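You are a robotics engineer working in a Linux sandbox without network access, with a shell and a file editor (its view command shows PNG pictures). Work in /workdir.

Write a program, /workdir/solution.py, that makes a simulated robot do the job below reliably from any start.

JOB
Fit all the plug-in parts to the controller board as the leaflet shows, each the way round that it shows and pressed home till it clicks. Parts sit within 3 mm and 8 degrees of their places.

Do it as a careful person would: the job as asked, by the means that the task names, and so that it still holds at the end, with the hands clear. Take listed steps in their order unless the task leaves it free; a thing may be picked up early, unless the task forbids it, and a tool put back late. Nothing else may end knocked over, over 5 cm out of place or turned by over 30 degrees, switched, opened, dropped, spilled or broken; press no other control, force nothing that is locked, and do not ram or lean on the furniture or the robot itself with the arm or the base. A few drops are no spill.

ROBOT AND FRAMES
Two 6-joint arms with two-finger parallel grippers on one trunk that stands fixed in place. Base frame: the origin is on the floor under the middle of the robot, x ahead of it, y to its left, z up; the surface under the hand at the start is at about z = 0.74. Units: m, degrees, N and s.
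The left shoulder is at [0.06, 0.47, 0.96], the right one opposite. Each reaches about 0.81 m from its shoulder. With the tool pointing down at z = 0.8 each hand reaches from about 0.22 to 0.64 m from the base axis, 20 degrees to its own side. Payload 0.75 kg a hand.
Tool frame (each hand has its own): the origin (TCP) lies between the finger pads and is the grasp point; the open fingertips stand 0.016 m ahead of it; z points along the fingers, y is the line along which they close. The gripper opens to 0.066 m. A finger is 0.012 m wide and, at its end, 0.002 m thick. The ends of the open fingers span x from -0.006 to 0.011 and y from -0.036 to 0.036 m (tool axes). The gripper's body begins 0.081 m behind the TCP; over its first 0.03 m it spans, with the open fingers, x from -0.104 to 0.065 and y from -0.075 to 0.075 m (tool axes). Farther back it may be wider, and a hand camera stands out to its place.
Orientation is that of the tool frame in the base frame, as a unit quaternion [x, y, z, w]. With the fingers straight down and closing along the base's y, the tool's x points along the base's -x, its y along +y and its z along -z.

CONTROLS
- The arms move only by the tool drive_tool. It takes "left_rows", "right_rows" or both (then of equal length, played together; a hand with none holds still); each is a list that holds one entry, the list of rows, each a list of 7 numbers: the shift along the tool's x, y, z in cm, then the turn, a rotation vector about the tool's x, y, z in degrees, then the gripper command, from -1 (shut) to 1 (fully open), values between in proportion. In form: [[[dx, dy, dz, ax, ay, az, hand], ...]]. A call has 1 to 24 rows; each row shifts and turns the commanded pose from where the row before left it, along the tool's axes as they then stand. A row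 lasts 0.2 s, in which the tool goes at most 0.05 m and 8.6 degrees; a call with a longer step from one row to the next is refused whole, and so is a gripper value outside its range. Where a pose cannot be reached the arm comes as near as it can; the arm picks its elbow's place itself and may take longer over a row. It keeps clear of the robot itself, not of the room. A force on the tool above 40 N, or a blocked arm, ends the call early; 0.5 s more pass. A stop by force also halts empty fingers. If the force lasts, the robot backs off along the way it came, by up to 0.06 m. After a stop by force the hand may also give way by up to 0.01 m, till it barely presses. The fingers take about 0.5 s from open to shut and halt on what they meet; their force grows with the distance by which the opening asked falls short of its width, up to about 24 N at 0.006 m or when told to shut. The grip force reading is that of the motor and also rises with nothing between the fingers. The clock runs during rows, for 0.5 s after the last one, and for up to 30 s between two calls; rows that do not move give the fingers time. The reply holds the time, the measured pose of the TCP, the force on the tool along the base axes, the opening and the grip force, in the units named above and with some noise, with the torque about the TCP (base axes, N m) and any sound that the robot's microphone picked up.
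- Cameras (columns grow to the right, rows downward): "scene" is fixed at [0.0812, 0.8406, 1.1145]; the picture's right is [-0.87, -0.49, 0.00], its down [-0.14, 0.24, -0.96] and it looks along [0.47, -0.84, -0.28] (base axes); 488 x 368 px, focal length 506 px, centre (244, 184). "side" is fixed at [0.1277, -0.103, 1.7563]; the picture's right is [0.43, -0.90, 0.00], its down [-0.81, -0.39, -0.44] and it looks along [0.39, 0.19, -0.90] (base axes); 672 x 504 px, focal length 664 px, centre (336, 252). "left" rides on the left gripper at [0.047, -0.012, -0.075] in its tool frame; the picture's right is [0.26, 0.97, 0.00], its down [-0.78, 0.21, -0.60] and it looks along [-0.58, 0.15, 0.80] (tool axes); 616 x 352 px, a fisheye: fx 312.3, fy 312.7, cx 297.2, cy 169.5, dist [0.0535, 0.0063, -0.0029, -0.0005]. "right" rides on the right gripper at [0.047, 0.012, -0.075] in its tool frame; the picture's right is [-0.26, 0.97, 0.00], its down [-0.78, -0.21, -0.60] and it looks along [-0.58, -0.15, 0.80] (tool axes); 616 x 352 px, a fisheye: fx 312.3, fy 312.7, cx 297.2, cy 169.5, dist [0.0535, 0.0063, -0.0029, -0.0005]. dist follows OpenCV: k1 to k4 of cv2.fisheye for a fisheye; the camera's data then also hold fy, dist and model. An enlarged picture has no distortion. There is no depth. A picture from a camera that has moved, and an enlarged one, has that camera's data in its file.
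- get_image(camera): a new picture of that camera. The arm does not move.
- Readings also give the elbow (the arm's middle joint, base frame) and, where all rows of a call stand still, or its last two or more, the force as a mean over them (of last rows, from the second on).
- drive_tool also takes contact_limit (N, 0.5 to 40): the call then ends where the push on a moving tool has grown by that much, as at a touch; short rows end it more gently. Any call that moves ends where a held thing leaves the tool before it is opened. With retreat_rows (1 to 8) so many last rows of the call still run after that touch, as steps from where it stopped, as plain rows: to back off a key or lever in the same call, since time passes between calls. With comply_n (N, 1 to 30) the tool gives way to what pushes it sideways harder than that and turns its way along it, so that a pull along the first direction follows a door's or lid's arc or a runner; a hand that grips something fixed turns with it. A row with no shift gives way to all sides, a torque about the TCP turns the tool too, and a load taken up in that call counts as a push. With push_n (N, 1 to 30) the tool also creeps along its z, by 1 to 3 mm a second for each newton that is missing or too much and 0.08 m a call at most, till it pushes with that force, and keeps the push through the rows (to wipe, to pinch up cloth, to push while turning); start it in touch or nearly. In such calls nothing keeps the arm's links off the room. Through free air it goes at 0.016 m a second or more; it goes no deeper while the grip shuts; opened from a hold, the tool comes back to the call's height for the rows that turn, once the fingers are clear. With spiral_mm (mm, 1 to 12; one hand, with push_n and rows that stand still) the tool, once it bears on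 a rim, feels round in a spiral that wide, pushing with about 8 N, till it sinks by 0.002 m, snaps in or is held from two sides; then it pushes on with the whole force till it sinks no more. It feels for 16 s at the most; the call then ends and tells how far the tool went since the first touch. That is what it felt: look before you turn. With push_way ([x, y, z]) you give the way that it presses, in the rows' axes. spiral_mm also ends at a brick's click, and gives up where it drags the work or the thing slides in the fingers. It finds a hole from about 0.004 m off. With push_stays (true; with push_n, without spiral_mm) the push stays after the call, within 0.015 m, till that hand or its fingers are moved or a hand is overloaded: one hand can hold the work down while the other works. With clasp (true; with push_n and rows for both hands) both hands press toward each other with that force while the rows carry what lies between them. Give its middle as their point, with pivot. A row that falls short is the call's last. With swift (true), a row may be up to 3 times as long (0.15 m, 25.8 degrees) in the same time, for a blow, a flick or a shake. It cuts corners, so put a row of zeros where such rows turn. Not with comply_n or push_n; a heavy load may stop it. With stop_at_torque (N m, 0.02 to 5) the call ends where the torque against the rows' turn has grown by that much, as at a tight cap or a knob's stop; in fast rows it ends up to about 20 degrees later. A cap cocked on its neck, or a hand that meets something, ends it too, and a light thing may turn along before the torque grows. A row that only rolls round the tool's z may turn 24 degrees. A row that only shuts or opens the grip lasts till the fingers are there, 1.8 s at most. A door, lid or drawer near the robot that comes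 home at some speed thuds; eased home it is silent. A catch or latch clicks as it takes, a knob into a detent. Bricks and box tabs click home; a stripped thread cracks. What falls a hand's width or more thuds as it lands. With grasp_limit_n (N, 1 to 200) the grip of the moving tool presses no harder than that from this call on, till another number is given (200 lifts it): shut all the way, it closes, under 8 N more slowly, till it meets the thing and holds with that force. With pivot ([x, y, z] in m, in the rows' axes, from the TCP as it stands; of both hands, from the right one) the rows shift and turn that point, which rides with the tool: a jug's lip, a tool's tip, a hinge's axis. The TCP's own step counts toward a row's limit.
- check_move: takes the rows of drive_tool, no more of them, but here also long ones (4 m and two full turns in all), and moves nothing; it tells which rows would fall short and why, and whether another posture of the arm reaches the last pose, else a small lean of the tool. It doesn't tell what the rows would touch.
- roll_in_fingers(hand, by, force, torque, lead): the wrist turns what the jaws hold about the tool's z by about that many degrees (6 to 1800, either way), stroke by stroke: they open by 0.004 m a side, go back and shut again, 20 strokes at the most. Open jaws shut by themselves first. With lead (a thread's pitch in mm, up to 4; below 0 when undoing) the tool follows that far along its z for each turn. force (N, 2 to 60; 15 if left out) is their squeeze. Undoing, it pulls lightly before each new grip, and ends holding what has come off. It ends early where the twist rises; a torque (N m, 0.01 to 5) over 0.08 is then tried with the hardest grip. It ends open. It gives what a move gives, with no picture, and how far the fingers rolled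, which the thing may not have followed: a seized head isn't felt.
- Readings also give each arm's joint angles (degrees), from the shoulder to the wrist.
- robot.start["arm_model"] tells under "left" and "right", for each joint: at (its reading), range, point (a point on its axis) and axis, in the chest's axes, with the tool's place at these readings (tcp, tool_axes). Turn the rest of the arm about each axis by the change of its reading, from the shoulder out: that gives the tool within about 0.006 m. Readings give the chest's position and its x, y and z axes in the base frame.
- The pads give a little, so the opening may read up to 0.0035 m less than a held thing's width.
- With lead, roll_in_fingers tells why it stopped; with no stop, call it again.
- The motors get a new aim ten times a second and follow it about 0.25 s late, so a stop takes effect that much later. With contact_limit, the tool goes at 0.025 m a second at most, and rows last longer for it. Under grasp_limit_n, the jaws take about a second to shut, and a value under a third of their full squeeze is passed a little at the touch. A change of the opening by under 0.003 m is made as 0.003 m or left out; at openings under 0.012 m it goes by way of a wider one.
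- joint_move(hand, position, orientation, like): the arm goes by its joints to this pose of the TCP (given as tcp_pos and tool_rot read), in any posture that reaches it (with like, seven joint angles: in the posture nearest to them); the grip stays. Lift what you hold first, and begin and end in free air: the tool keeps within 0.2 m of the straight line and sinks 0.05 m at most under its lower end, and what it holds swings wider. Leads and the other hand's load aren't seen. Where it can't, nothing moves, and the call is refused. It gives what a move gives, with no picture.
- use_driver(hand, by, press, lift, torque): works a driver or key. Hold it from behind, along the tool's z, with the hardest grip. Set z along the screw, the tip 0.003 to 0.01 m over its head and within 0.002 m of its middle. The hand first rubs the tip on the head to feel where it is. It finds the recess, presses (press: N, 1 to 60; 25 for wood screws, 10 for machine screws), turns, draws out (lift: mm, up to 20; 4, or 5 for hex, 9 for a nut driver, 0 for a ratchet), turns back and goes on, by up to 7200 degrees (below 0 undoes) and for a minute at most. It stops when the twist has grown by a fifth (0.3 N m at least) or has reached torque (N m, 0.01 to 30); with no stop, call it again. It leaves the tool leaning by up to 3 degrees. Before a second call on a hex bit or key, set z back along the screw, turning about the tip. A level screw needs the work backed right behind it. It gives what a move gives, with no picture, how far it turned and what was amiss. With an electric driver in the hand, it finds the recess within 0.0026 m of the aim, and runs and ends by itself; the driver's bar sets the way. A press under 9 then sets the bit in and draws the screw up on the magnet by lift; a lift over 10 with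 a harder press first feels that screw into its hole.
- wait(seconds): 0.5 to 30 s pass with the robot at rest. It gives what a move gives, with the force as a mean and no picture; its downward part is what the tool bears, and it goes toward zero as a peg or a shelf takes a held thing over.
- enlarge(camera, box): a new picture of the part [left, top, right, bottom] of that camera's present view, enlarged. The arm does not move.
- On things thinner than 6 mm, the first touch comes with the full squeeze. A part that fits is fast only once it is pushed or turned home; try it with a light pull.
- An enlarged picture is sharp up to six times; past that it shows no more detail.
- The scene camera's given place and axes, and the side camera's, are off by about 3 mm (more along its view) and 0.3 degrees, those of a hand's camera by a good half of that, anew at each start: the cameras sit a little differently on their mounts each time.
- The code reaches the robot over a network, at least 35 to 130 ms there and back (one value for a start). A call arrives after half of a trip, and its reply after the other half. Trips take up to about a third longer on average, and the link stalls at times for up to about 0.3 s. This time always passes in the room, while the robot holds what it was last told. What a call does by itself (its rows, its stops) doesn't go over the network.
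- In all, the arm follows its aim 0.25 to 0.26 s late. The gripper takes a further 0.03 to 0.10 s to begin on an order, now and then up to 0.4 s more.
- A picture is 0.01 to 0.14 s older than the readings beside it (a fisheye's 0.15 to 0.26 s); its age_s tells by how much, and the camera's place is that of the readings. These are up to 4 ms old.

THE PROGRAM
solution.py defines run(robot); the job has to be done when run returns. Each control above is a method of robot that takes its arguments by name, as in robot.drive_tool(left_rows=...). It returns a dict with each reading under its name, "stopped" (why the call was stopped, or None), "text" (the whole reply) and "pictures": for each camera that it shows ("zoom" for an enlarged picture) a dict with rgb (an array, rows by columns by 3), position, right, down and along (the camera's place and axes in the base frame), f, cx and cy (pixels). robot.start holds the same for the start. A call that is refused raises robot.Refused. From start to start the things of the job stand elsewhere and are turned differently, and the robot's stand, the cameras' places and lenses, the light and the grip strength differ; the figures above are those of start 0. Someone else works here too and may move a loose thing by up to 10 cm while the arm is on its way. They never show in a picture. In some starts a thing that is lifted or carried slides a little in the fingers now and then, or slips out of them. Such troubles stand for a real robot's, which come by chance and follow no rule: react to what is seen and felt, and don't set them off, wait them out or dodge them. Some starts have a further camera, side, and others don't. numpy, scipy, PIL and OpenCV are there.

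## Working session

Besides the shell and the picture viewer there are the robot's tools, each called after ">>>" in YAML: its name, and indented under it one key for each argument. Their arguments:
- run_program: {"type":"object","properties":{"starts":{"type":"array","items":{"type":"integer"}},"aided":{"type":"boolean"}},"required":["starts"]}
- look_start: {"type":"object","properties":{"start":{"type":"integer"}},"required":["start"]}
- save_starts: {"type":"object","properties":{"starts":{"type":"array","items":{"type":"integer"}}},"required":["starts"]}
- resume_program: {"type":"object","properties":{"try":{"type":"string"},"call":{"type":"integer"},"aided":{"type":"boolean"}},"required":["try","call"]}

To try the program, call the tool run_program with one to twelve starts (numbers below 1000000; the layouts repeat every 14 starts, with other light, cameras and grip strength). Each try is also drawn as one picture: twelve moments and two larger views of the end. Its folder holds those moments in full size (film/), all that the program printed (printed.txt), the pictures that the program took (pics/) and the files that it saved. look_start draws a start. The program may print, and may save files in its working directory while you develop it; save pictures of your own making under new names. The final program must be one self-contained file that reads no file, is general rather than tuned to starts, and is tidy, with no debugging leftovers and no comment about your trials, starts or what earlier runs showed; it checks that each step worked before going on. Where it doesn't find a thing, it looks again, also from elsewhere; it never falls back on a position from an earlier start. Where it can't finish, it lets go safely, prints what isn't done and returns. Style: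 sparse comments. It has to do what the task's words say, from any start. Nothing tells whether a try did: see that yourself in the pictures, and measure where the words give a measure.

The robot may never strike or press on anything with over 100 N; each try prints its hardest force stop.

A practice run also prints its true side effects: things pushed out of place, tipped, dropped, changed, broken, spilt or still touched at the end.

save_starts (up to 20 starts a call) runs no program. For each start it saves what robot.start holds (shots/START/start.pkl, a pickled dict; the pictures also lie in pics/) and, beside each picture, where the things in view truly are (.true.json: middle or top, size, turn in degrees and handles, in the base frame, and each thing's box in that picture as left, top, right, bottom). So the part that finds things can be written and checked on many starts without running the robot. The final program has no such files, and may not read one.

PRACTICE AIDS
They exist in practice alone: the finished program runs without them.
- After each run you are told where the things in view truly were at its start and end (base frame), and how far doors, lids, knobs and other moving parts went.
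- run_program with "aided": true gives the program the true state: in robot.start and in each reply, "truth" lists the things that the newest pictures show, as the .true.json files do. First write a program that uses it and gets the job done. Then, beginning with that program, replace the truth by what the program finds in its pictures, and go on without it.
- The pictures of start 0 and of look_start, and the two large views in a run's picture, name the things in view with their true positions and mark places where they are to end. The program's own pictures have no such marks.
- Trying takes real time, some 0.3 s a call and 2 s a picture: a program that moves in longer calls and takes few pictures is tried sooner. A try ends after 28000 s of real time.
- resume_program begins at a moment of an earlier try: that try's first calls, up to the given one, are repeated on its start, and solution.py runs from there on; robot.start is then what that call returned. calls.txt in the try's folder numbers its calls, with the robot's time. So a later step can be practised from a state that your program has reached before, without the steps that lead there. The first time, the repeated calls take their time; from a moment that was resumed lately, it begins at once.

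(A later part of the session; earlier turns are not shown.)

```bash
cd /workdir && cat src/work.py
```

```text
# ---------------------------------------------------------------- getting about and looking

class Missing(Setback):
    """A part is nowhere to be seen."""


def lookalikes(kind, places):
    """Other parts, not yet fitted, of much the same colour."""
    kinds = {p.kind for p in places if not p.filled} - {kind}
    return [k for k in sorted(kinds) if SHAPES[k].paint[0] == SHAPES[kind].paint[0] or {k, kind} <= set(GREY_PARTS) or
            family(k) == family(kind)]


def least_distance(a, b):
    return np.sqrt(np.maximum(dot(a, a)[..., None] + dot(b, b) - 2 * a @ b.T, 0).min((-1, -2)))


def laid_flat(T):
    return frame(rz(np.arctan2(T[1, 0], T[0, 0])), [*apply(T, BOARD.middle)[:2], MAT_TOP + 0.001])


class Workplace:
    def __init__(self, robot):
        self.arms = [Arm(robot, 'left'), Arm(robot, 'right')]
        self.places = leaflet_places()
        self.cal = self.chart = self.origin = None
        self.heights = Heights(0.81)
        self.mistaken, self.hints, self.bumps = [], [], []
        self.came_last, self.board_lost = self.arms[0], False

    def other(self, arm):
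        return self.arms[arm is self.arms[0]]

    def free_arm(self, point):
        return min(self.arms, key=lambda arm: np.linalg.norm(point - arm.chain.shoulder) + len(arm.load))

    def seat(self, place):
        return self.cal.board @ place.seat

    def fixtures(self, but=None):
        """The board and the parts on it."""
        return [(BOARD, self.cal.board)] + [(SHAPES[p.kind], self.seat(p)) for p in self.places if p.filled and p is not but]

    def hands(self):
        return [(hand_shape(arm.width + 0.0005, arm.side), arm.pose) for arm in self.arms]

    def with_board(self, heights):
        for shape, T in self.fixtures():
            heights.add_shape(shape, T)
        for pts in self.bumps:
            heights.add_block(pts, pts[:, 2].min() + 0.001)
        return heights

    def room_at(self, arm, postures):
        """For each posture, how far the hand and the forearm stay from the things and from the other arm."""
        other = self.other(arm)
        (elbows, wrists, tools), (elbow, wrist, tool) = arm.chain.links(np.array(postures)), other.chain.links(other.q)
        pts = apply(tools, np.concatenate([hand_points(arm.widest, arm.side), arm.load]))
        near, forearms = apply(inv(tool), pts), np.linspace(elbows, wrists, 8, axis=1)
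        limb, hand = np.linspace(elbow, wrist, 8), apply(tool, hand_points(other.width, other.side))
        return np.min([self.heights.room(pts, 8), room_at_fingers(near, other.width) - 0.01, room_at_body(near, other.side) - 0.01,
                       least_distance(pts, limb) - 0.06, least_distance(forearms, hand) - 0.06, least_distance(forearms, limb) - 0.11], 0)

    def travel(self, arm, goal):
        """Through free air to a posture, by the first of several ways that has room."""
        if arm.adrift:
            arm.jump(arm.q)
        lift, self.came_last = np.eye(6)[1] * RAD, arm
        ways = [[], [arm.q - 6 * lift], [goal - 6 * lift]] + [[arm.q - k * lift, goal - k * lift] for k in (5, 10, 18)]
        ways.append([arm.q - 10 * lift, arm.home, goal - 10 * lift])
        ways.append([arm.home, np.r_[arm.home[:3], goal[3:]], goal - np.eye(6)[0] * (goal[0] - arm.home[0]) / 3])
        tried = []
        for via in ways:
            path = [q for a, b in pairwise([arm.q, *via, goal]) for q in arm.sweep(a, b)]
            room = self.room_at(arm, [q for a, b in pairwise([arm.q] + path) for q in (a, (a + b) / 2)] + [goal])
            steps = np.arange(len(room))
            needed = np.minimum(np.minimum(room[0] + 0.003 * steps, room[-1] + 0.003 * steps[::-1]) - 0.002, 0.025)
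            tried.append((np.min(room - needed), path))
            if tried[-1][0] >= 0:
                break
        note('TIGHT', arm.name, max(t[0] for t in tried) * 1e3, 'least', self.room_at(arm, max(tried, key=lambda t: t[0])[1]).min() * 1e3) if max(t[0] for t in tried) < -0.012 else None
        arm.follow(max(tried, key=lambda t: t[0])[1], 2)
        off, turned = gap(arm.pose, arm.chain.fk(goal))
        if off > 0.009 or turned > 2.5 * RAD:
            note('RESYNC', arm.name, off * 1e3, turned / RAD, f1(goal / RAD))
            arm.jump(goal)

    def park(self, arm):
        if np.abs(arm.q - arm.home).max() > 8 * RAD:
            self.travel(arm, arm.home)

    def go_alone(self, arm, T):
        self.park(self.other(arm))
        self.travel(arm, arm.chain.ik(T))

    def take_viewpoint(self, arm, point, distance, ray_cost):
        """Bring the camera to about that distance from the point, on a line of sight that costs little."""
        way = point - arm.chain.shoulder
        angles = range(-80, 81, 20), range(-20, 61, 10), range(-160, 161, 40), (20, 29, 38)
        aside, tilt, roll, off, far = combinations(*(np.array(a) * RAD for a in angles), distance * np.array([1, 1.2, 1.5, 2]))
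        axes, rays = pointing(np.arctan2(way[1], way[0]) + aside, tilt, roll), np.stack([-np.sin(off), 0 * off, np.cos(off)], 1)
        q, cost = arm.chain.solve(frame(axes, point) @ frame(None, -arm.eye * [1, 0, 1] - far[:, None] * rays))
        cost += 4 * np.log(far / distance) + (off / RAD - 29) ** 2 / 500 + 0.15 * np.abs(q - arm.q).max(1) + (tilt / RAD / 90) ** 2
        cost += ray_cost(dot(axes, rays[:, None]))
        arm.set_jaws(0.066)
        order = np.argsort(cost)[:min(np.isfinite(cost).sum(), 1500)]
        for k in range(0, len(order), 60):
            roomy = order[k:k + 60][self.room_at(arm, q[order[k:k + 60]]) > 0.015]
            if len(roomy):
                note('view', arm.name, 'far', far[roomy[0]], 'cost', cost[roomy[0]], 'ray', f1(axes[roomy[0]] @ rays[roomy[0]])) if distance == 0.15 else None
                return self.travel(arm, q[roomy[0]])
        raise Setback('no view of that spot')

    def look_at(self, point, distance, radius, slope=25, turn=0):
        """A picture of the point from about that distance, slope and side."""
        arm = self.free_arm(point)
        way = point - arm.chain.shoulder
        wanted = pointing(np.arctan2(way[1], way[0]) + turn * RAD, slope * RAD)[:, 2]
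        self.park(self.other(arm))
        self.take_viewpoint(arm, point, distance, lambda rays: (np.arccos(np.clip(rays @ wanted, -1, 1)) / (20 * RAD)) ** 2)
        return self.look_past_fingers(arm, point, radius)

    @staticmethod
    def look_past_fingers(arm, point, radius):
        view = arm.look(point, radius)
        view.seen, view.sky = finger_mask(view, arm.pose, arm.width), 1
        return view

    def look_aslant(self, point, turn):
        return [self.look_at(point, 0.16, 0.05, 35, turn + side) for side in (-50, 50)]

    def find_board(self):
        for x, y in ((0.52, 0), (0.5, 0.2), (0.5, -0.2), (0.38, 0), (0.62, 0)):
            point = np.array([x, y, MAT_TOP])
            view = self.look_at(point, 0.36, 0.2)
            T, quality, _, _ = max((fit_pose([view], BOARD, T, loose(0.015, 5), (3, 2, 2, 1, 1, 0), count=500)
                                    for T in board_guesses(view, point)), key=lambda fit: fit[1])
            trace('board', view, [(BOARD, T)], quality)
            if quality > 0.3:
                return laid_flat(T)
        raise Setback('the board was not found')

    def check_board(self, shift=0 * X):
        """Look whether the board has been moved, and follow it if so."""
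        for guess in (lambda: shifted(self.cal.board, shift), self.find_board):
            T = guess()
            view = self.look_at(apply(T, BOARD.middle), 0.22, 0.12)
            parts = [(shape, T @ inv(self.cal.board) @ U) for shape, U in self.fixtures()[1:]]
            T, quality, _, _ = fit_pose([view], BOARD, T, LEVEL, (3, 3, 2, 2, 1, 1, 0), parts, 600)
            trace('check', view, [(BOARD, T)], quality, rel(self.cal.board, T))
            if quality > 0.4:
                break
        off, turned = gap(laid_flat(T), self.cal.board)
        if off > 0.001 or turned > 0.5 * RAD:
            self.cal.move_board(laid_flat(T))
            self.chart.board = self.cal.board
            self.take_stock()
        self.board_lost = False

    def register(self, view, others=()):
        """Tie the picture to the board that it shows, which also improves the arm's calibration. False if it shows too little."""
        fresh = sum(s[0] is view.arm for s in self.cal.sightings) < 4
        T, quality, length, covariance = fit_pose([view], BOARD, self.cal.board, 3 * self.cal.spread(view),
                                                  (4, 4, 3, 3, 2, 2, 1, 1, 0) if fresh else (3, 2, 1, 1, 0), others, 600)
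        note('sight', view.arm.name, quality, int(length), rel(self.cal.board, T))
        off, turned = gap(T, self.cal.board)
        if quality < 0.26 or (off > 0.0025 or turned > RAD if self.chart else quality < 0.33):
            return False
        self.cal.add(view, T, covariance)
        view.pose = self.cal.board @ inv(T) @ view.pose
        return True

    def tie(self, views, others):
        """Register these pictures, of which some must show the board where it was."""
        if not sum(self.register(view, others) for view in views):
            self.board_lost = True
            raise Setback('the board is not seen where it was')

    def calibrate(self, arm):
        middle = apply(self.cal.board, BOARD.middle)
        way = (middle - arm.chain.shoulder) * [1, 1, 0]
        good = 0
        for aside, tilt, roll, back in ((0, 10, 0, 11), (35, 35, -60, 9), (0, 15, -70, 9), (0, 25, -140, 9), (0, 40, 0, 10), (-35, 35, 60, 9),
                                        (0, 15, 70, 9), (0, 25, 140, 9), (-50, 20, 0, 12), (50, 20, 0, 12), (0, 25, 30, 14), (0, 25, -30, 14)):
            tools = frame(pointing(np.arctan2(way[1], way[0]) + aside * RAD, tilt * RAD, roll * RAD),
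                          middle - np.outer(np.arange(8) * 0.015, unit(way))) @ frame(None, [0.03, 0, -back / 100])
            self.go_alone(arm, tools[np.argmin(arm.chain.solve(tools)[1] + 0.3 * np.arange(8))])
            view = self.look_past_fingers(arm, apply(arm.pose @ arm.mount, [0, -0.015, 0.2]), 0.1)
            arm.balance *= view.cast ** 0.5
            good += self.register(view)
            if good == 8:
                return
        raise Setback('the %s camera does not see the board well' % arm.name)

    def scan(self, point, anew=True, slope=10, turn=0):
        view = self.look_at(point, 0.27, 0.15, slope, turn)
        trace('survey', view, point=point, board=self.cal.board)
        self.chart.add(view, point, 0.2, anew)

    def survey(self, turn=0):
        """Chart all of the table that the arms can reach."""
        self.chart.merit[:], self.mistaken = 0, []
        for k, y in enumerate(np.linspace(0.42, -0.38, 6)):
            for x in (0.32, 0.49, 0.66)[::1 if k % 2 else -1]:
                self.scan(np.array([x, y, MAT_TOP]), False, 25 if turn else 10, turn)

    def take_stock(self):
        self.chart.sort_out()
        self.heights = self.with_board(self.chart.heights())

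    def get_bearings(self):
        for arm in self.arms:
            arm.jump(arm.home)
        self.cal = Calibration(self.arms, self.find_board())
        for arm in self.arms[::-1]:
            self.calibrate(arm)
        self.chart, self.origin = Chart(self.cal.board), self.cal.board[:3, 3]
        self.survey()
        self.chart.lay_out()
        self.take_stock()

    def farthest(self, shifts):
        """How far the farthest sockets would lie from the nearer shoulder, with the board shifted."""
        seats = np.array([self.seat(place)[:3, 3] for place in self.places]) + shifts[:, None]
        far = np.min([np.linalg.norm((seats - arm.chain.shoulder)[..., :2], axis=2) for arm in self.arms], 0)
        return 0.01 * np.log(np.exp(far / 0.01).sum(1))

    def in_the_way(self, shifts):
        """Points on the board's rim as it makes each shift, and which of them come up against a thing."""
        corners = BOARD.size * [(1, 1, 0), (1, -1, 0), (-1, -1, 0), (-1, 1, 0), (1, 1, 0)] / 2
        rim = apply(self.cal.board, np.concatenate([np.linspace(a, b, 50) for a, b in pairwise(corners)]))
        pts, heights = rim + shifts[:, None, None] * np.linspace(0, 1, 5)[:, None, None], self.chart.heights()
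        near = np.sum([heights.at(pts, margin) > MAT_TOP + 0.004 for margin in (3, 6, 9, 12)], 0)
        return pts, near > near[:, :1] + 1

    def handles(self):
        """The sockets as things to pinch: the middle, the board's axis to close along, the width and the length of each."""
        for lo, hi in zip(BOARD.lo, BOARD.hi):
            if np.isclose(lo[2], PCB / 1000) and 0.03 < hi[2] < 0.033:
                middle, size = np.r_[(lo + hi)[:2] / 2, hi[2] - 0.006], hi - lo
                parts = [SHAPES[p.kind] for p in self.places if p.filled and np.linalg.norm(p.seat[:3, 3] - middle) < 0.012]
                yield from ((middle, k, size[k], size[1 - k]) for k in (0, 1) if all(size[k] > part.size[k] + 0.001 for part in parts))

    def handle_for(self, shift):
        """The arm, tool pose and jaws' width to draw the board by: a socket near the line of the pull, pinched along it."""
        way, options = unit(shift) @ self.cal.board[:3, :3], []
        handles = [(60 * abs(cross(middle, way)[2]) - 6 * middle @ way - 5 * abs(way[k]) + 30 * width, middle, k, width, length)
                   for middle, k, width, length in self.handles()]
        for extra, middle, k, width, length in sorted(handles, key=lambda h: h[0])[:8]:
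            pinch = Pinch(frame(rz(k * np.pi / 2)), 1000 * width, spots_on(1000 * length), (0, 6), extra)
            tools = self.cal.board @ shifted(pinch.tools, middle)
            for arm in self.arms:
                cost = pose_costs(arm, tools, opened(width), self.heights) + arm.chain.solve(shifted(tools, shift))[1]
                cost += pinch.weakness(pinch.tools) + 60 * ramp(arm.leverage(tools[0, :3, 3], shift) - 0.27)
                options.append((cost.min(), arm, tools[cost.argmin()], width))
        cost, arm, tool, width = min(options, key=lambda o: o[0])
        note('pull', arm.name, cost, f1(shift * 1e3), 'w', width * 1e3, 'tilt', np.arccos(-tool[2, 2]) / RAD, 'at', f1(apply(inv(self.cal.board) @ tool, TIP) * 1e3), 'lever', arm.leverage(tool[:3, 3], shift))
        if cost == np.inf:
            raise Setback('no way to take hold of the board')
        return arm, tool, width

    def pull_board(self, shift):
        arm, tool, width = self.handle_for(shift)
        arm.set_jaws(opened(width))
        self.go_alone(arm, shifted(tool, 0.04 * Z))
        arm.line(shifted(tool, 0.014 * Z), 0.008)
        arm.line(shifted(tool, 0.0007 * Z), 0.004)
        if arm.settle(tool, 0.001) > 0.003:
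            raise arm.failure('the fingers did not get to the board')
        try:
            arm.work_jaws(0)
            if abs(arm.width - width) > 0.003:
                raise arm.failure('the fingers did not close on the board')
            made = arm.haul(shift)
        finally:
            arm.work_jaws(opened(width))
        if made @ shift < 0.5 * shift @ shift:
            arm.chain.shunned.append(arm.q)
        arm.line(shifted(arm.pose, 0.04 * Z), 0.008)
        self.check_board(made)

    def search_board(self, kind, turn=0):
        """Note where on the board such a part may have come to lie."""
        found = []
        for x in (-0.055, 0.055):
            view = self.look_at(apply(self.cal.board, [x, 0, 0.025]), 0.22, 0.11, 10, turn)
            self.register(view, self.fixtures()[1:])
            found += strays(view, kind, self.fixtures())
            trace('strays', view, [], kind, *['%.2f %s' % (s, f1(apply(inv(self.cal.board), p) * 1e3)) for s, p in found], fixtures=[(NAME.get(id(s)), T) for s, T in self.fixtures()])
        for _, point in sorted(found, key=lambda f: -f[0])[:4]:
            if all(np.linalg.norm(point - hint) > 0.015 for hint in self.hints):
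                self.hints.append(point)

    def identify(self, views, kind, point, others):
        """A sighting, if the pictures show a part of that kind near the point rather than anything else."""
        floor = self.chart.ground_at(point) if point[2] < MAT_TOP + 0.02 else self.heights.at(point, 8)
        seen = locate(views, kind, point, floor, others)
        rivals = lookalikes(kind, self.places) if seen.evidence > 0 and seen.score < 0.85 else []
        rival = max((locate(views, k, point, floor, others).evidence for k in rivals), default=0)
        trace('part', views, [(SHAPES[kind], seen.pose)], kind, seen.edges, seen.score, int(seen.evidence), int(rival), point=point, floor=floor)
        if rival > seen.evidence:
            self.mistaken.append((kind, point))
        elif seen.score > 0.5 and seen.evidence > (50 if seen.score > 0.85 else 70 if self.doubts(kind, point) else 100):
            return seen
        return None

    def inspect(self, kind, point, turn, hinted):
        """Look closely at what lies at the point, from three sides."""
        top = self.look_at(point, 0.14, 0.06, 10, turn)
        self.chart.add(top, point, 0.09, True)
        self.take_stock()
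        near = [p for _, p in self.chart.spots(kind) if np.linalg.norm(p - point) < (0.012 if hinted else 0.03)]
        if near:
            point = top.ground(top.project(np.r_[near[0][:2], MAT_TOP]), near[0][2])
        elif not hinted:
            trace('gone', top, [], kind)
            return None
        return self.identify(self.look_aslant(point, turn) + [top], kind, point, self.fixtures() + [(self.chart.slab, self.chart.mat)])

    def doubts(self, kind, point):
        return sum(k == kind and np.linalg.norm(point - p) < 0.018 for k, p in self.mistaken)

    def find(self, kind):
        """A sighting of a loose part of that kind; where it is not, look around, and then everywhere anew."""
        for turn in (0, 70, -70, None):
            for _ in range(10 + len(self.hints)):
                spots = [(signs * 0.5 ** n, p) for signs, p in self.chart.spots(kind) if (n := self.doubts(kind, p)) < 2]
                hinted = bool(self.hints)
                if not hinted and not spots:
                    break
                point = self.hints.pop(0) if hinted else max(spots, key=lambda s: s[0])[1]
                note('spot', kind, f1(point * 1e3), hinted, *['%.2f' % s for s, _ in spots[:6]])
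                seen = self.inspect(kind, point, (turn or 0) + 30 * self.doubts(kind, point), hinted)
                if seen:
                    self.hints = []
                    return seen
                self.mistaken.append((kind, point))
                self.scan(point)
                self.take_stock()
            if turn is not None:
                self.survey(turn + 35)
                self.take_stock()
                self.search_board(kind, turn)
                self.hints += self.chart.things()[:24] if turn < 0 else []
        raise Missing('it was not found')
```

```bash
cd /workdir && grep -n "trace(\|note(\|MB()" src/*.py | grep -v "^src/job.py\|^src/work.py"; tail -30 src/vision.py | head -5; grep -n "#" src/*.py | cut -c1-200
```

```text
src/arm.py:191:            note('  down', f1(ways @ miss[:3] * 1e3), 'rot', f1(ways @ miss[3:] / RAD), 'bias', f1(ways @ bias[:3] * 1e3), f1(ways @ bias[3:] / RAD))
src/arm.py:223:            note('  haul', f1(made * 1e3), 'lead', f1(lead / RAD), 'F', f1(self.value('ft_force')), 'off', rel(self.chain.fk(q), self.pose), 'w', self.width * 1e3)
src/arm.py:280:        note('  step', force, 'to', f1(self.radial(aside + 0 * miss)[:2]), 'bias', f1(self.radial(self.bias)[:2]), 'miss', f1(self.radial(self.miss)), 'F', f1(self.radial(self.arm.value('ft_force')) / 1e3), 'rot', f1(rotvec(self.arm.pose @ inv(self.home)) / RAD), 'sh %.1f' % (self.arm.aim[1] / RAD))
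src/search.py:151:                 for R in turns if np.trace(R) < 2.9]
    J = np.concatenate([grad, cross(apply(T, o['pts']) - apply(T, shape.middle), grad)], 1)
    return J, offset, strength, weight, weight * spacing * 1000


def fit_pose(views, shape, T, spread, levels, others=(), count=260):
src/arm.py:3:# ---------------------------------------------------------------- the arms
src/arm.py:196:                self.lag[1, 0] -= min(miss[2], 0.003)  # the shoulder sags less here than was thought
src/arm.py:243:        self.read(self.call('wait', seconds=0.5))  # a picture is older than the readings that come with it
src/hand.py:3:# ---------------------------------------------------------------- the hand's shape
src/hand.py:6:# sections of a finger (mm): z, x from, x to, inner face, outer face
src/hand.py:9:# boxes of the left hand (mm): rail, camera and its bracket, spare mount and its bracket, wrist
src/job.py:3:# ---------------------------------------------------------------- the job
src/job.py:7:    LEEWAY = 0.045  # how far from where it stood the board may be left
src/models.py:3:# ---------------------------------------------------------------- the parts and the board (mm)
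src/plan.py:3:# ---------------------------------------------------------------- room for the hand
src/plan.py:48:# ---------------------------------------------------------------- grasps
src/search.py:3:# ---------------------------------------------------------------- finding a part's pose from scratch
src/table.py:3:# ---------------------------------------------------------------- what lies on the table
src/vision.py:3:# ---------------------------------------------------------------- solids and pictures
src/vision.py:5:# colour, how far the hue may stray, how far the brightness may stray
src/work.py:3:# ---------------------------------------------------------------- getting about and looking
```

```bash
cd /workdir && cat src/arm.py src/hand.py
```

```text
# ---------------------------------------------------------------- the arms

def camera_pose(pic):
    u, _, v = np.linalg.svd(np.stack([pic['right'], pic['down'], pic['along']], 1))
    return frame(u @ v, pic['position'])


def lever(r):
    """Maps a twist about a point to the twist about the point r away from it."""
    A = np.eye(6)
    A[:3, 3:] = np.cross(np.eye(3), r).T
    return A


class Setback(Exception):
    """A step did not work out."""


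def pointing(azimuth, tilt, roll=0.0):
    """Tool axes that point down, tilted toward the azimuth, with the camera on the low side."""
    return rz(azimuth) @ ry(np.pi - tilt) @ rz(roll)


class Arm:
    """One arm. Joint vectors are true angles; what the motors read lies off by the offset."""
    STIFFNESS = np.array([85, 270, 230, 110, 300, 20.0])

    def __init__(self, robot, name):
        self.robot, self.name = robot, name
        self.chain, self.motors = (Chain(robot.start['arm_model'][name], np.array(robot.start['chest position'])) for _ in range(2))
        self.side, self.offset, self.skew = np.sign(self.chain.shoulder[1]), self.chain.offset, np.eye(4)
        self.grip, self.sounds, self.load, self.adrift = 1.0, [None], np.zeros((0, 3)), False
        self.lag = np.array([[0, 0, .28, 0], [0, .12, .25, .05], [0, .17, .18, .04], [0, .5, .15, 0], [0, .1, .2, 0], [0, 0, .25, 0]]) * RAD
        self.lag_doubt = np.array([np.diag([.1, s, .15, s / 2]) ** 2 for s in (0, .05, .08, .6, .6, .6)]) * RAD ** 2
        self.read(robot.start)
        self.aim = self.reading.copy()
        self.lens = robot.start['pictures'][name]
        self.balance = white_balance(self.lens['rgb'])
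        self.mount = inv(self.told) @ camera_pose(self.lens)
        self.eye = self.mount[:3, 3]
        self.home = self.chain.ik(frame(pointing(-0.5 * self.side, 0.0), [0.3, 0.36 * self.side, 0.97]))

    def read(self, reply):
        self.reply = reply
        self.sounds += [sound for sound in ('snap', 'pop') if sound in str(reply.get('heard'))]
        self.reading = np.array(self.value('joint angles'))[Chain.USED] * RAD
        self.told = blend(frame(Rotation.from_quat(self.value('tool_rot')).as_matrix()), self.motors.fk(self.reading), 0.6)
        self.told[:3, 3] = self.value('tcp_pos')
        fine = self.motors.ik(self.told)
        if np.abs(fine - self.reading).max() < RAD:
            self.reading = fine

    def value(self, key):
        return self.reply[self.name + '_' + key]

    @property
    def q(self):
        return self.reading + self.offset

    @property
    def pose(self):
        return self.chain.fk(self.q)

    @property
    def width(self):
        return self.value('gripper_width')

    @property
    def widest(self):
        return max(self.width, 0.033 * (self.grip + 1))

    @property
    def clicked(self):
        return self.sounds[-1] == 'snap'

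    def failure(self, why):
        """A setback, after which this posture is shunned."""
        self.chain.shunned.append(self.q)
        return Setback(why)

    def listen(self):
        self.sounds.append(None)

    def lag_terms(self, q, way, torque=0.0):
        load = self.chain.load(q)
        return np.stack([np.ones(6), load, -way, -way * np.abs(load - torque)], 1)

    def aim_for(self, q, way, torque=0.0):
        """Where the motors must aim for the joints to come to rest at q, having moved that way against that torque."""
        return q - self.offset - dot(self.lag, self.lag_terms(q, way, torque)) + torque / self.STIFFNESS

    def call(self, control, **arguments):
        try:
            return getattr(self.robot, control)(**arguments)
        except self.robot.Refused as refusal:
            raise Setback('%s was refused: %s' % (control, refusal)) from refusal

    def learn_lag(self, way):
        terms = self.lag_terms(self.q, way)
        for j in np.flatnonzero(np.abs(way) > 0.99):
            P, f = self.lag_doubt[j], terms[j]
            gain = P @ f / (f @ P @ f + (0.15 * RAD) ** 2)
            self.lag[j] += gain * np.clip(self.reading[j] - self.aim[j] - self.lag[j] @ f, -RAD, RAD)
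            self.lag_doubt[j] = P - np.outer(gain, f @ P) + np.diag([(0.03 * RAD) ** 2, 0, 0, 0])

    def play(self, aims):
        """Send the motors through these aims, a row each. False if the robot stopped on the way."""
        aims = np.clip(aims, *self.motors.limits.T)
        rows, at = [], self.motors.fk(self.aim)
        for to in self.motors.fk(aims):
            d, a = gap(at, to)
            n = int(max(d / 0.048, a / (8.4 * RAD))) + 1
            for U in [blend(at, to, (i + 1) / n) for i in range(n)]:
                step = inv(at) @ U
                rows.append([*(step[:3, 3] * 100).tolist(), *(rotvec(step) / RAD).tolist(), self.grip])
                at = U
        self.aim = aims[-1]
        for k in range(0, len(rows), 24):
            self.read(self.call('drive_tool', **{self.name + '_rows': [rows[k:k + 24]]}))
            self.adrift |= "robot's body" in self.reply['text']
            if self.reply['stopped']:
                self.aim, self.adrift = self.reading.copy(), True
                return False
        return True

    def jump(self, q):
        """A move by the joints, which also ties the commanded pose to a known one."""
        aim = self.aim_for(q, np.zeros(6))
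        T = self.motors.fk(aim)
        self.read(self.call('joint_move', hand=self.name, position=T[:3, 3].tolist(), like=np.insert(aim / RAD, 2, 0).tolist(),
                            orientation=Rotation.from_matrix(T[:3, :3]).as_quat().tolist()))
        self.adrift = bool(self.reply['stopped'])
        self.aim = self.reading.copy() if self.adrift else aim

    def follow(self, path, rest=1):
        """Go through the postures, a row each, with the aims set ahead by the joints' friction."""
        way, last, run, aims = np.zeros(6), self.q, np.zeros(6), []
        for q in path:
            step = q - last
            moves = np.abs(step) > 0.04 * RAD
            run = np.where(moves, np.where(np.sign(step) == way, run + step, step), run)
            way, last = np.where(moves, np.sign(step), way), np.where(moves, q, last)
            aims.append(self.aim_for(q, way))
        if not self.play(aims + aims[-1:] * rest):
            raise Setback('the %s arm was stopped' % self.name)
        if rest and np.abs(self.q - path[-1]).max() < 1.2 * RAD and self.aim[1] < self.motors.limits[1, 1]:
            self.learn_lag(way * (np.abs(run) > 1.2 * RAD))

    def sweep(self, a, b):
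        """Postures between a and b, spaced to suit a row."""
        poses = self.chain.fk(np.linspace(a, b, 7))
        longest = 6 * np.max([gap(A, B) for A, B in pairwise(poses)], 0)
        n = int(max(longest[0] / 0.04, longest[1] / (7.5 * RAD), np.abs(b - a).max() / (12 * RAD))) + 1
        return list(np.linspace(a, b, n + 1)[1:])

    def straight(self, A, B, step):
        d, a = gap(A, B)
        n = int(max(d / step, a / (6 * RAD))) + 1
        return [self.chain.ik(blend(A, B, (i + 1) / n)) for i in range(n)]

    def line(self, T, step=0.01, rest=1):
        path = self.straight(self.pose, T, step)
        if np.abs(np.diff([self.q] + path, axis=0)).max() > 30 * RAD:
            raise Setback('no straight way for the %s arm' % self.name)
        self.follow(path, rest)

    def settle(self, T, within, tries=8):
        """Correct the fingertips' place until it is that near; gives what is left of the miss."""
        bias = np.zeros(3)
        for k in range(tries + 1):
            miss = apply(self.pose, TIP) - apply(T, TIP)
            if np.linalg.norm(miss) < within * max(1, k / 3) or k == tries:
                return np.linalg.norm(miss)
            bias = np.clip(bias - 0.5 * miss * (k > 0), [-0.006, -0.006, -0.004], 0.006)
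            self.follow([self.chain.ik(shifted(T, bias))])

    def bearing(self, point):
        """The ways outward, sideways and up at a point, as rows."""
        outward = unit((point - self.chain.shoulder) * (X + Y))
        return np.array([outward, np.cross(Z, outward), Z])

    def come_down(self, T, point, bias, slack=1):
        """Come down to T the same way again and again, each time set off against the miss, till the point stands true."""
        ways = self.bearing(point)
        steps = np.array([(0, 2, 3), (0, 2, 6), (0, 0, 6), (0, 0, 4), (0, 0, 2), (0, 0, 0)]) / 1000 @ ways
        for k in range(8):
            self.follow(self.chain.ik(shifted(twist(bias, point) @ T, steps)))
            miss = np.r_[apply(self.pose @ inv(T), point) - point, rotvec(self.pose @ inv(T))]
            note('  down', f1(ways @ miss[:3] * 1e3), 'rot', f1(ways @ miss[3:] / RAD), 'bias', f1(ways @ bias[:3] * 1e3), f1(ways @ bias[3:] / RAD))
            if np.all(np.abs(np.r_[ways @ miss[:3] * 1000, miss[3:] / RAD]) < np.array([0.9, 0.35, 1.5, 1.2, 1.2, 0.7]) * (slack + k / 8)):
                break
            most = np.repeat([0.004, RAD], 3)
            if bias[2] <= -most[2] and miss[2] > 0.0015:
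                self.lag[1, 0] -= min(miss[2], 0.003)  # the shoulder sags less here than was thought
            bias[:] = np.clip(bias - miss * np.repeat([max(0.85 ** (2 * k + 1), 0.5), 0.5], 3), -most, most)
        if np.hypot(*miss[:2]) > 0.0025:
            raise self.failure('the %s hand does not get there' % self.name)

    def bear_down(self, T, force, point, heading):
        """Aim so that the tool, held up at T on its way along the heading, pushes straight down on the point."""
        q = self.chain.ik(T)
        J = self.chain.jacobian(q)
        torque = J.T @ np.concatenate([-force * Z, np.cross(point - T[:3, 3], -force * Z)])
        way = np.linalg.lstsq(J, np.r_[heading, 0, 0, 0], rcond=None)[0]
        aim = self.aim_for(q, np.clip(4 * way / np.abs(way).max(), -1, 1), torque)
        return self.play([(self.aim + aim) / 2, aim, aim])

    def leverage(self, point, shifts):
        """The lever about the waist of a pull along each shift; the waist is the weakest joint."""
        return np.abs(cross(point - self.chain.shoulder, units(shifts))[..., 2])

    def haul(self, shift):
        """Drag what the fingers hold that far along the table, each joint leading by as much as it takes; gives the way made."""
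        start, way, made = self.pose, unit(shift), np.zeros(3)
        lead = 22 * way @ self.chain.jacobian(self.q)[:3] / self.STIFFNESS
        for k in range(40):
            q = self.chain.ik(shifted(start, (made @ way + 0.005) * way))
            lead = np.clip(lead, -6.2 * RAD, 6.2 * RAD)
            going = self.play(np.linspace(self.aim, self.aim_for(q, np.zeros(6)) + lead, 4)[1:])
            made = (apply(self.pose, TIP) - apply(start, TIP)) * (X + Y)
            note('  haul', f1(made * 1e3), 'lead', f1(lead / RAD), 'F', f1(self.value('ft_force')), 'off', rel(self.chain.fk(q), self.pose), 'w', self.width * 1e3)
            if not going or not 0.001 * k - 0.012 < made @ way < shift @ way - 0.002 or np.linalg.norm(self.value('ft_force')) > 36:
                break
            lead += 0.6 * (q - self.q)
        self.ease()
        return made

    def ease(self):
        """Take the push off."""
        self.play(np.linspace(self.aim, self.aim_for(self.q, np.zeros(6)), 5)[1:])

    def set_jaws(self, opening):
        self.grip = float(np.clip(opening / 0.033 - 1, -1, 1))

    def work_jaws(self, opening):
        self.set_jaws(opening)
        self.play([self.aim] * 3)

    def look(self, point, radius):
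        """An enlarged picture from the hand's camera of what lies round the point."""
        self.read(self.call('wait', seconds=0.5))  # a picture is older than the readings that come with it
        c = apply(inv(self.pose @ self.skew @ self.mount), point)
        aside, lens = np.hypot(c[0], c[1]) + 1e-9, self.lens
        angle = np.arctan2(aside, c[2])
        size = np.array(lens['rgb'].shape[1::-1])
        half = int(np.clip(lens['f'] * np.arctan(radius / np.linalg.norm(c)), 52, 150))
        centre = np.array([lens['cx'], lens['cy']]) + lens['f'] * angle * (1 + lens['dist'][0] * angle ** 2) * c[:2] / aside
        centre = np.clip(centre, half, size - half).astype(int)
        pic = self.call('enlarge', camera=self.name, box=[*(centre - half).tolist(), *(centre + half).tolist()])['pictures']['zoom']
        mount = frame((inv(self.motors.fk(self.reading)) @ camera_pose(pic))[:3, :3], self.eye)
        view = View(pic['rgb'] * self.balance, pic['f'], pic['cx'] - 0.5, pic['cy'] - 0.5, self.pose @ self.skew @ mount)
        view.arm, view.reading, view.mount = self, self.reading, mount
        return view


class Press:
    """Bears down on a point that rides with the tool, and steers it onto the upright through a goal."""

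    def __init__(self, arm, point, goal, bias=0.0):
        self.arm, self.point, self.goal = arm, apply(inv(arm.pose), point), goal
        self.home, self.bias, self.last = shifted(arm.pose, goal - point), bias + np.zeros(3), np.ones(3)
        self.stopped = False

    @property
    def miss(self):
        return apply(self.arm.pose, self.point) - self.goal

    def off(self, aside=0.0):
        return (self.miss - aside) * (X + Y)

    def step(self, force, aside=0.0, gain=0.4):
        miss, off = self.miss, self.off(aside)
        stuck = np.linalg.norm(miss - self.last) < 0.00015
        self.bias = np.clip(self.bias - gain * off * (1 + stuck * 0.0008 / (np.linalg.norm(off) + 0.0002)), -0.003, 0.003)
        self.last = miss
        T = shifted(self.home, aside + self.bias + max(miss[2] - 0.002, 0) * Z)
        self.stopped = not self.arm.bear_down(T, force, self.goal, -off - 0.002 * Z)
        note('  step', force, 'to', f1(self.radial(aside + 0 * miss)[:2]), 'bias', f1(self.radial(self.bias)[:2]), 'miss', f1(self.radial(self.miss)), 'F', f1(self.radial(self.arm.value('ft_force')) / 1e3), 'rot', f1(rotvec(self.arm.pose @ inv(self.home)) / RAD), 'sh %.1f' % (self.arm.aim[1] / RAD))


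class Calibration:
    """Works out the joints' offsets, the cameras' seats and the robot's stand from sightings of the board."""
    ARM = np.concatenate([np.array([1.2, .6, .6, 3, 1.5, 2.5]) * RAD, [.0018] * 3, [.2 * RAD] * 3, [.001] * 3])
    STAND = np.array([.015, .015, .003, .4 * RAD, .4 * RAD, 4 * RAD])
    NOISE = np.diag([2e-4] * 3 + [.06 * RAD] * 3) ** 2

    def __init__(self, arms, board):
        self.arms, self.board = arms, board
        self.x, self.sightings = np.zeros(36), []
        self.stiff = np.diag(np.concatenate([self.STAND, self.ARM, self.ARM]) ** -2.0)
        self.doubt = np.linalg.inv(self.stiff)

    def terms(self, arm, reading):
        """The tool's pose, and how the unknowns shift the seen board against the true one."""
        k = 6 + 15 * self.arms.index(arm)
        tool, middle = arm.chain.fk(reading + arm.offset), apply(self.board, BOARD.middle)
        J = np.zeros((6, len(self.x)))
        J[:, :6], J[:3, k + 12:k + 15] = np.eye(6), np.eye(3)
        J[:, k:k + 6] = lever(middle - tool[:3, 3]) @ arm.chain.jacobian(reading + arm.offset)
        J[:, k + 6:k + 12] = lever(middle - apply(tool, arm.eye)) @ np.kron(np.eye(2), tool[:3, :3])
        A = lever(middle - tool[:3, 3])
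        return tool, J, A @ self.NOISE @ A.T

    def move_board(self, T):
        self.sightings = [(arm, reading, seen @ inv(self.board) @ T, cov) for arm, reading, seen, cov in self.sightings]
        self.board = T

    def spread(self, view):
        _, J, noise = self.terms(view.arm, view.reading)
        return np.linalg.cholesky(J @ self.doubt @ J.T + 4 * noise)

    def add(self, view, T, covariance):
        self.sightings.append((view.arm, view.reading, view.mount @ inv(view.pose) @ T, covariance))
        for _ in range(3 if len(self.sightings) < 12 else 1):
            H, g = self.stiff.copy(), -self.stiff @ self.x
            for arm, reading, seen, cov in self.sightings[:16] + self.sightings[16:][-40:]:
                tool, J, noise = self.terms(arm, reading)
                U = tool @ arm.skew @ seen
                miss = np.concatenate([apply(U, BOARD.middle) - apply(self.board, BOARD.middle), rotvec(U @ inv(self.board))])
                W = np.linalg.inv(cov + noise)
                if seen is not self.sightings[-1][2]:
                    W = W / max(1, np.sqrt(miss @ W @ miss) / 4)
                H += J.T @ W @ J
                g -= J.T @ W @ miss
            self.doubt = np.linalg.inv(H)
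            self.x += self.doubt @ g
            for arm, x in zip(self.arms, self.x[6:].reshape(2, -1)):
                arm.offset[:], arm.skew = x[:6], twist(x[6:12], arm.eye)
                arm.chain.stand = shifted(twist(self.x[:6], apply(self.board, BOARD.middle)), x[12:])


# ---------------------------------------------------------------- the hand's shape

TIP = np.array([0.0035, 0, 0.0162])
# sections of a finger (mm): z, x from, x to, inner face, outer face
FINGER = np.array([(-78, -24, 24, 8, 27), (-52, -27, 30.5, 5, 27), (-38, -21, 29, 4.5, 24), (-25, -16, 20, 3.7, 18.5),
                   (16.2, -1.3, 8.3, 0, 1.2)]) / 1000
# boxes of the left hand (mm): rail, camera and its bracket, spare mount and its bracket, wrist
BODY = np.array([(-24, 30, -76, 76, -104, -78), (41, 65, -24, 0, -93, -71), (25, 45, -17, -7, -92, -82),
                 (-106, -58, -24, 24, -140, -96), (-60, -22, -15, 15, -138, -100), (-25, 25, -27, 27, -215, -100)]) / 1000


def section(z):
    return [np.interp(z, FINGER[:, 0], FINGER[:, k]) for k in range(1, 5)]


def body_boxes(side):
    boxes = BODY.reshape(-1, 3, 2) * np.array([1, side, 1])[:, None]
    return boxes.min(2), boxes.max(2)


def finger_points(width):
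    pts = []
    for t in (0, 2, 4, 7, 10, 14, 19, 25, 32, 40, 47, 54, 61, 68, 80):
        z = TIP[2] - t / 1000
        x0, x1, y0, y1 = section(z)
        pts += [(x, y, z) for x in np.linspace(x0, x1, 4) for y in (y0, y1)] + [(x, (y0 + y1) / 2, z) for x in (x0, x1) if t > 9]
    pts = np.array(pts) + Y * width / 2
    return np.concatenate([pts, pts * [1, -1, 1]])


@cache
def body_points_of(side):
    pts = []
    for lo, hi in zip(*body_boxes(side)):
        grid = np.stack(combinations(*(np.linspace(a, b, int((b - a) / 0.013) + 2) for a, b in zip(lo, hi))), 1)
        rim = np.isclose(grid, lo) | np.isclose(grid, hi)
        pts.append(grid[(rim.sum(1) > 1) | np.isclose(grid[:, 2], hi[2])])
    return np.concatenate(pts)


def hand_points(width, side):
    return np.concatenate([finger_points(width), body_points_of(side)])


def room_at_fingers(pts, width, travel=0.0):
    """Distance of the nearest of the points (tool axes) from the fingers, which may open by so much more."""
    x, y, z = pts[..., 0], np.abs(pts[..., 1]) - width / 2, pts[..., 2]
    x0, x1, y0, y1 = section(z)
    return np.max([x0 - x, x - x1, y0 - y, y - y1 - travel / 2, z - TIP[2], FINGER[0, 0] - z], 0).min(-1)


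def room_at_body(pts, side):
    return np.min([np.maximum(lo - pts, pts - hi).max(-1) for lo, hi in zip(*body_boxes(side))], 0).min(-1)


def hand_shape(width, side):
    """The hand as boxes, to tell what it hides."""
    solids = [(lo * 1000, hi * 1000, 'black', False) for lo, hi in zip(*body_boxes(side))]
    for z0, z1 in pairwise(TIP[2] + 0.0005 - np.array([68, 54, 42, 33, 26, 20, 15, 11, 7, 3.5, 0]) / 1000):
        x0, x1, _, y1 = np.array(section(z0)) * 1000
        y0 = section(z1)[2] * 1000 - 0.2
        solids += [box((x0 + x1) / 2, s * (width * 500 + (y0 + y1) / 2), z0 * 1000, x1 - x0 + 1, y1 - y0, z1 * 1000, 'black') for s in (1, -1)]
    return Solid(solids)


def finger_mask(view, tool, width):
    """Zero where the fingers stand in the picture."""
    mask = np.ones(view.rgb.shape[:2], np.uint8)
    for side in (1, -1):
        rings = [[(x, side * (width / 2 + y), z) for x in (x0, x1) for y in (y0, y1)] for z, x0, x1, y0, y1 in FINGER[1:]]
        for a, b in pairwise(view.project(apply(tool, rings))):
            cv2.fillConvexPoly(mask, cv2.convexHull(np.clip(np.concatenate([a, b]), -3e4, 3e4).astype(np.int32)), 0)
    return cv2.erode(mask, np.ones((21, 21), np.uint8))
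```

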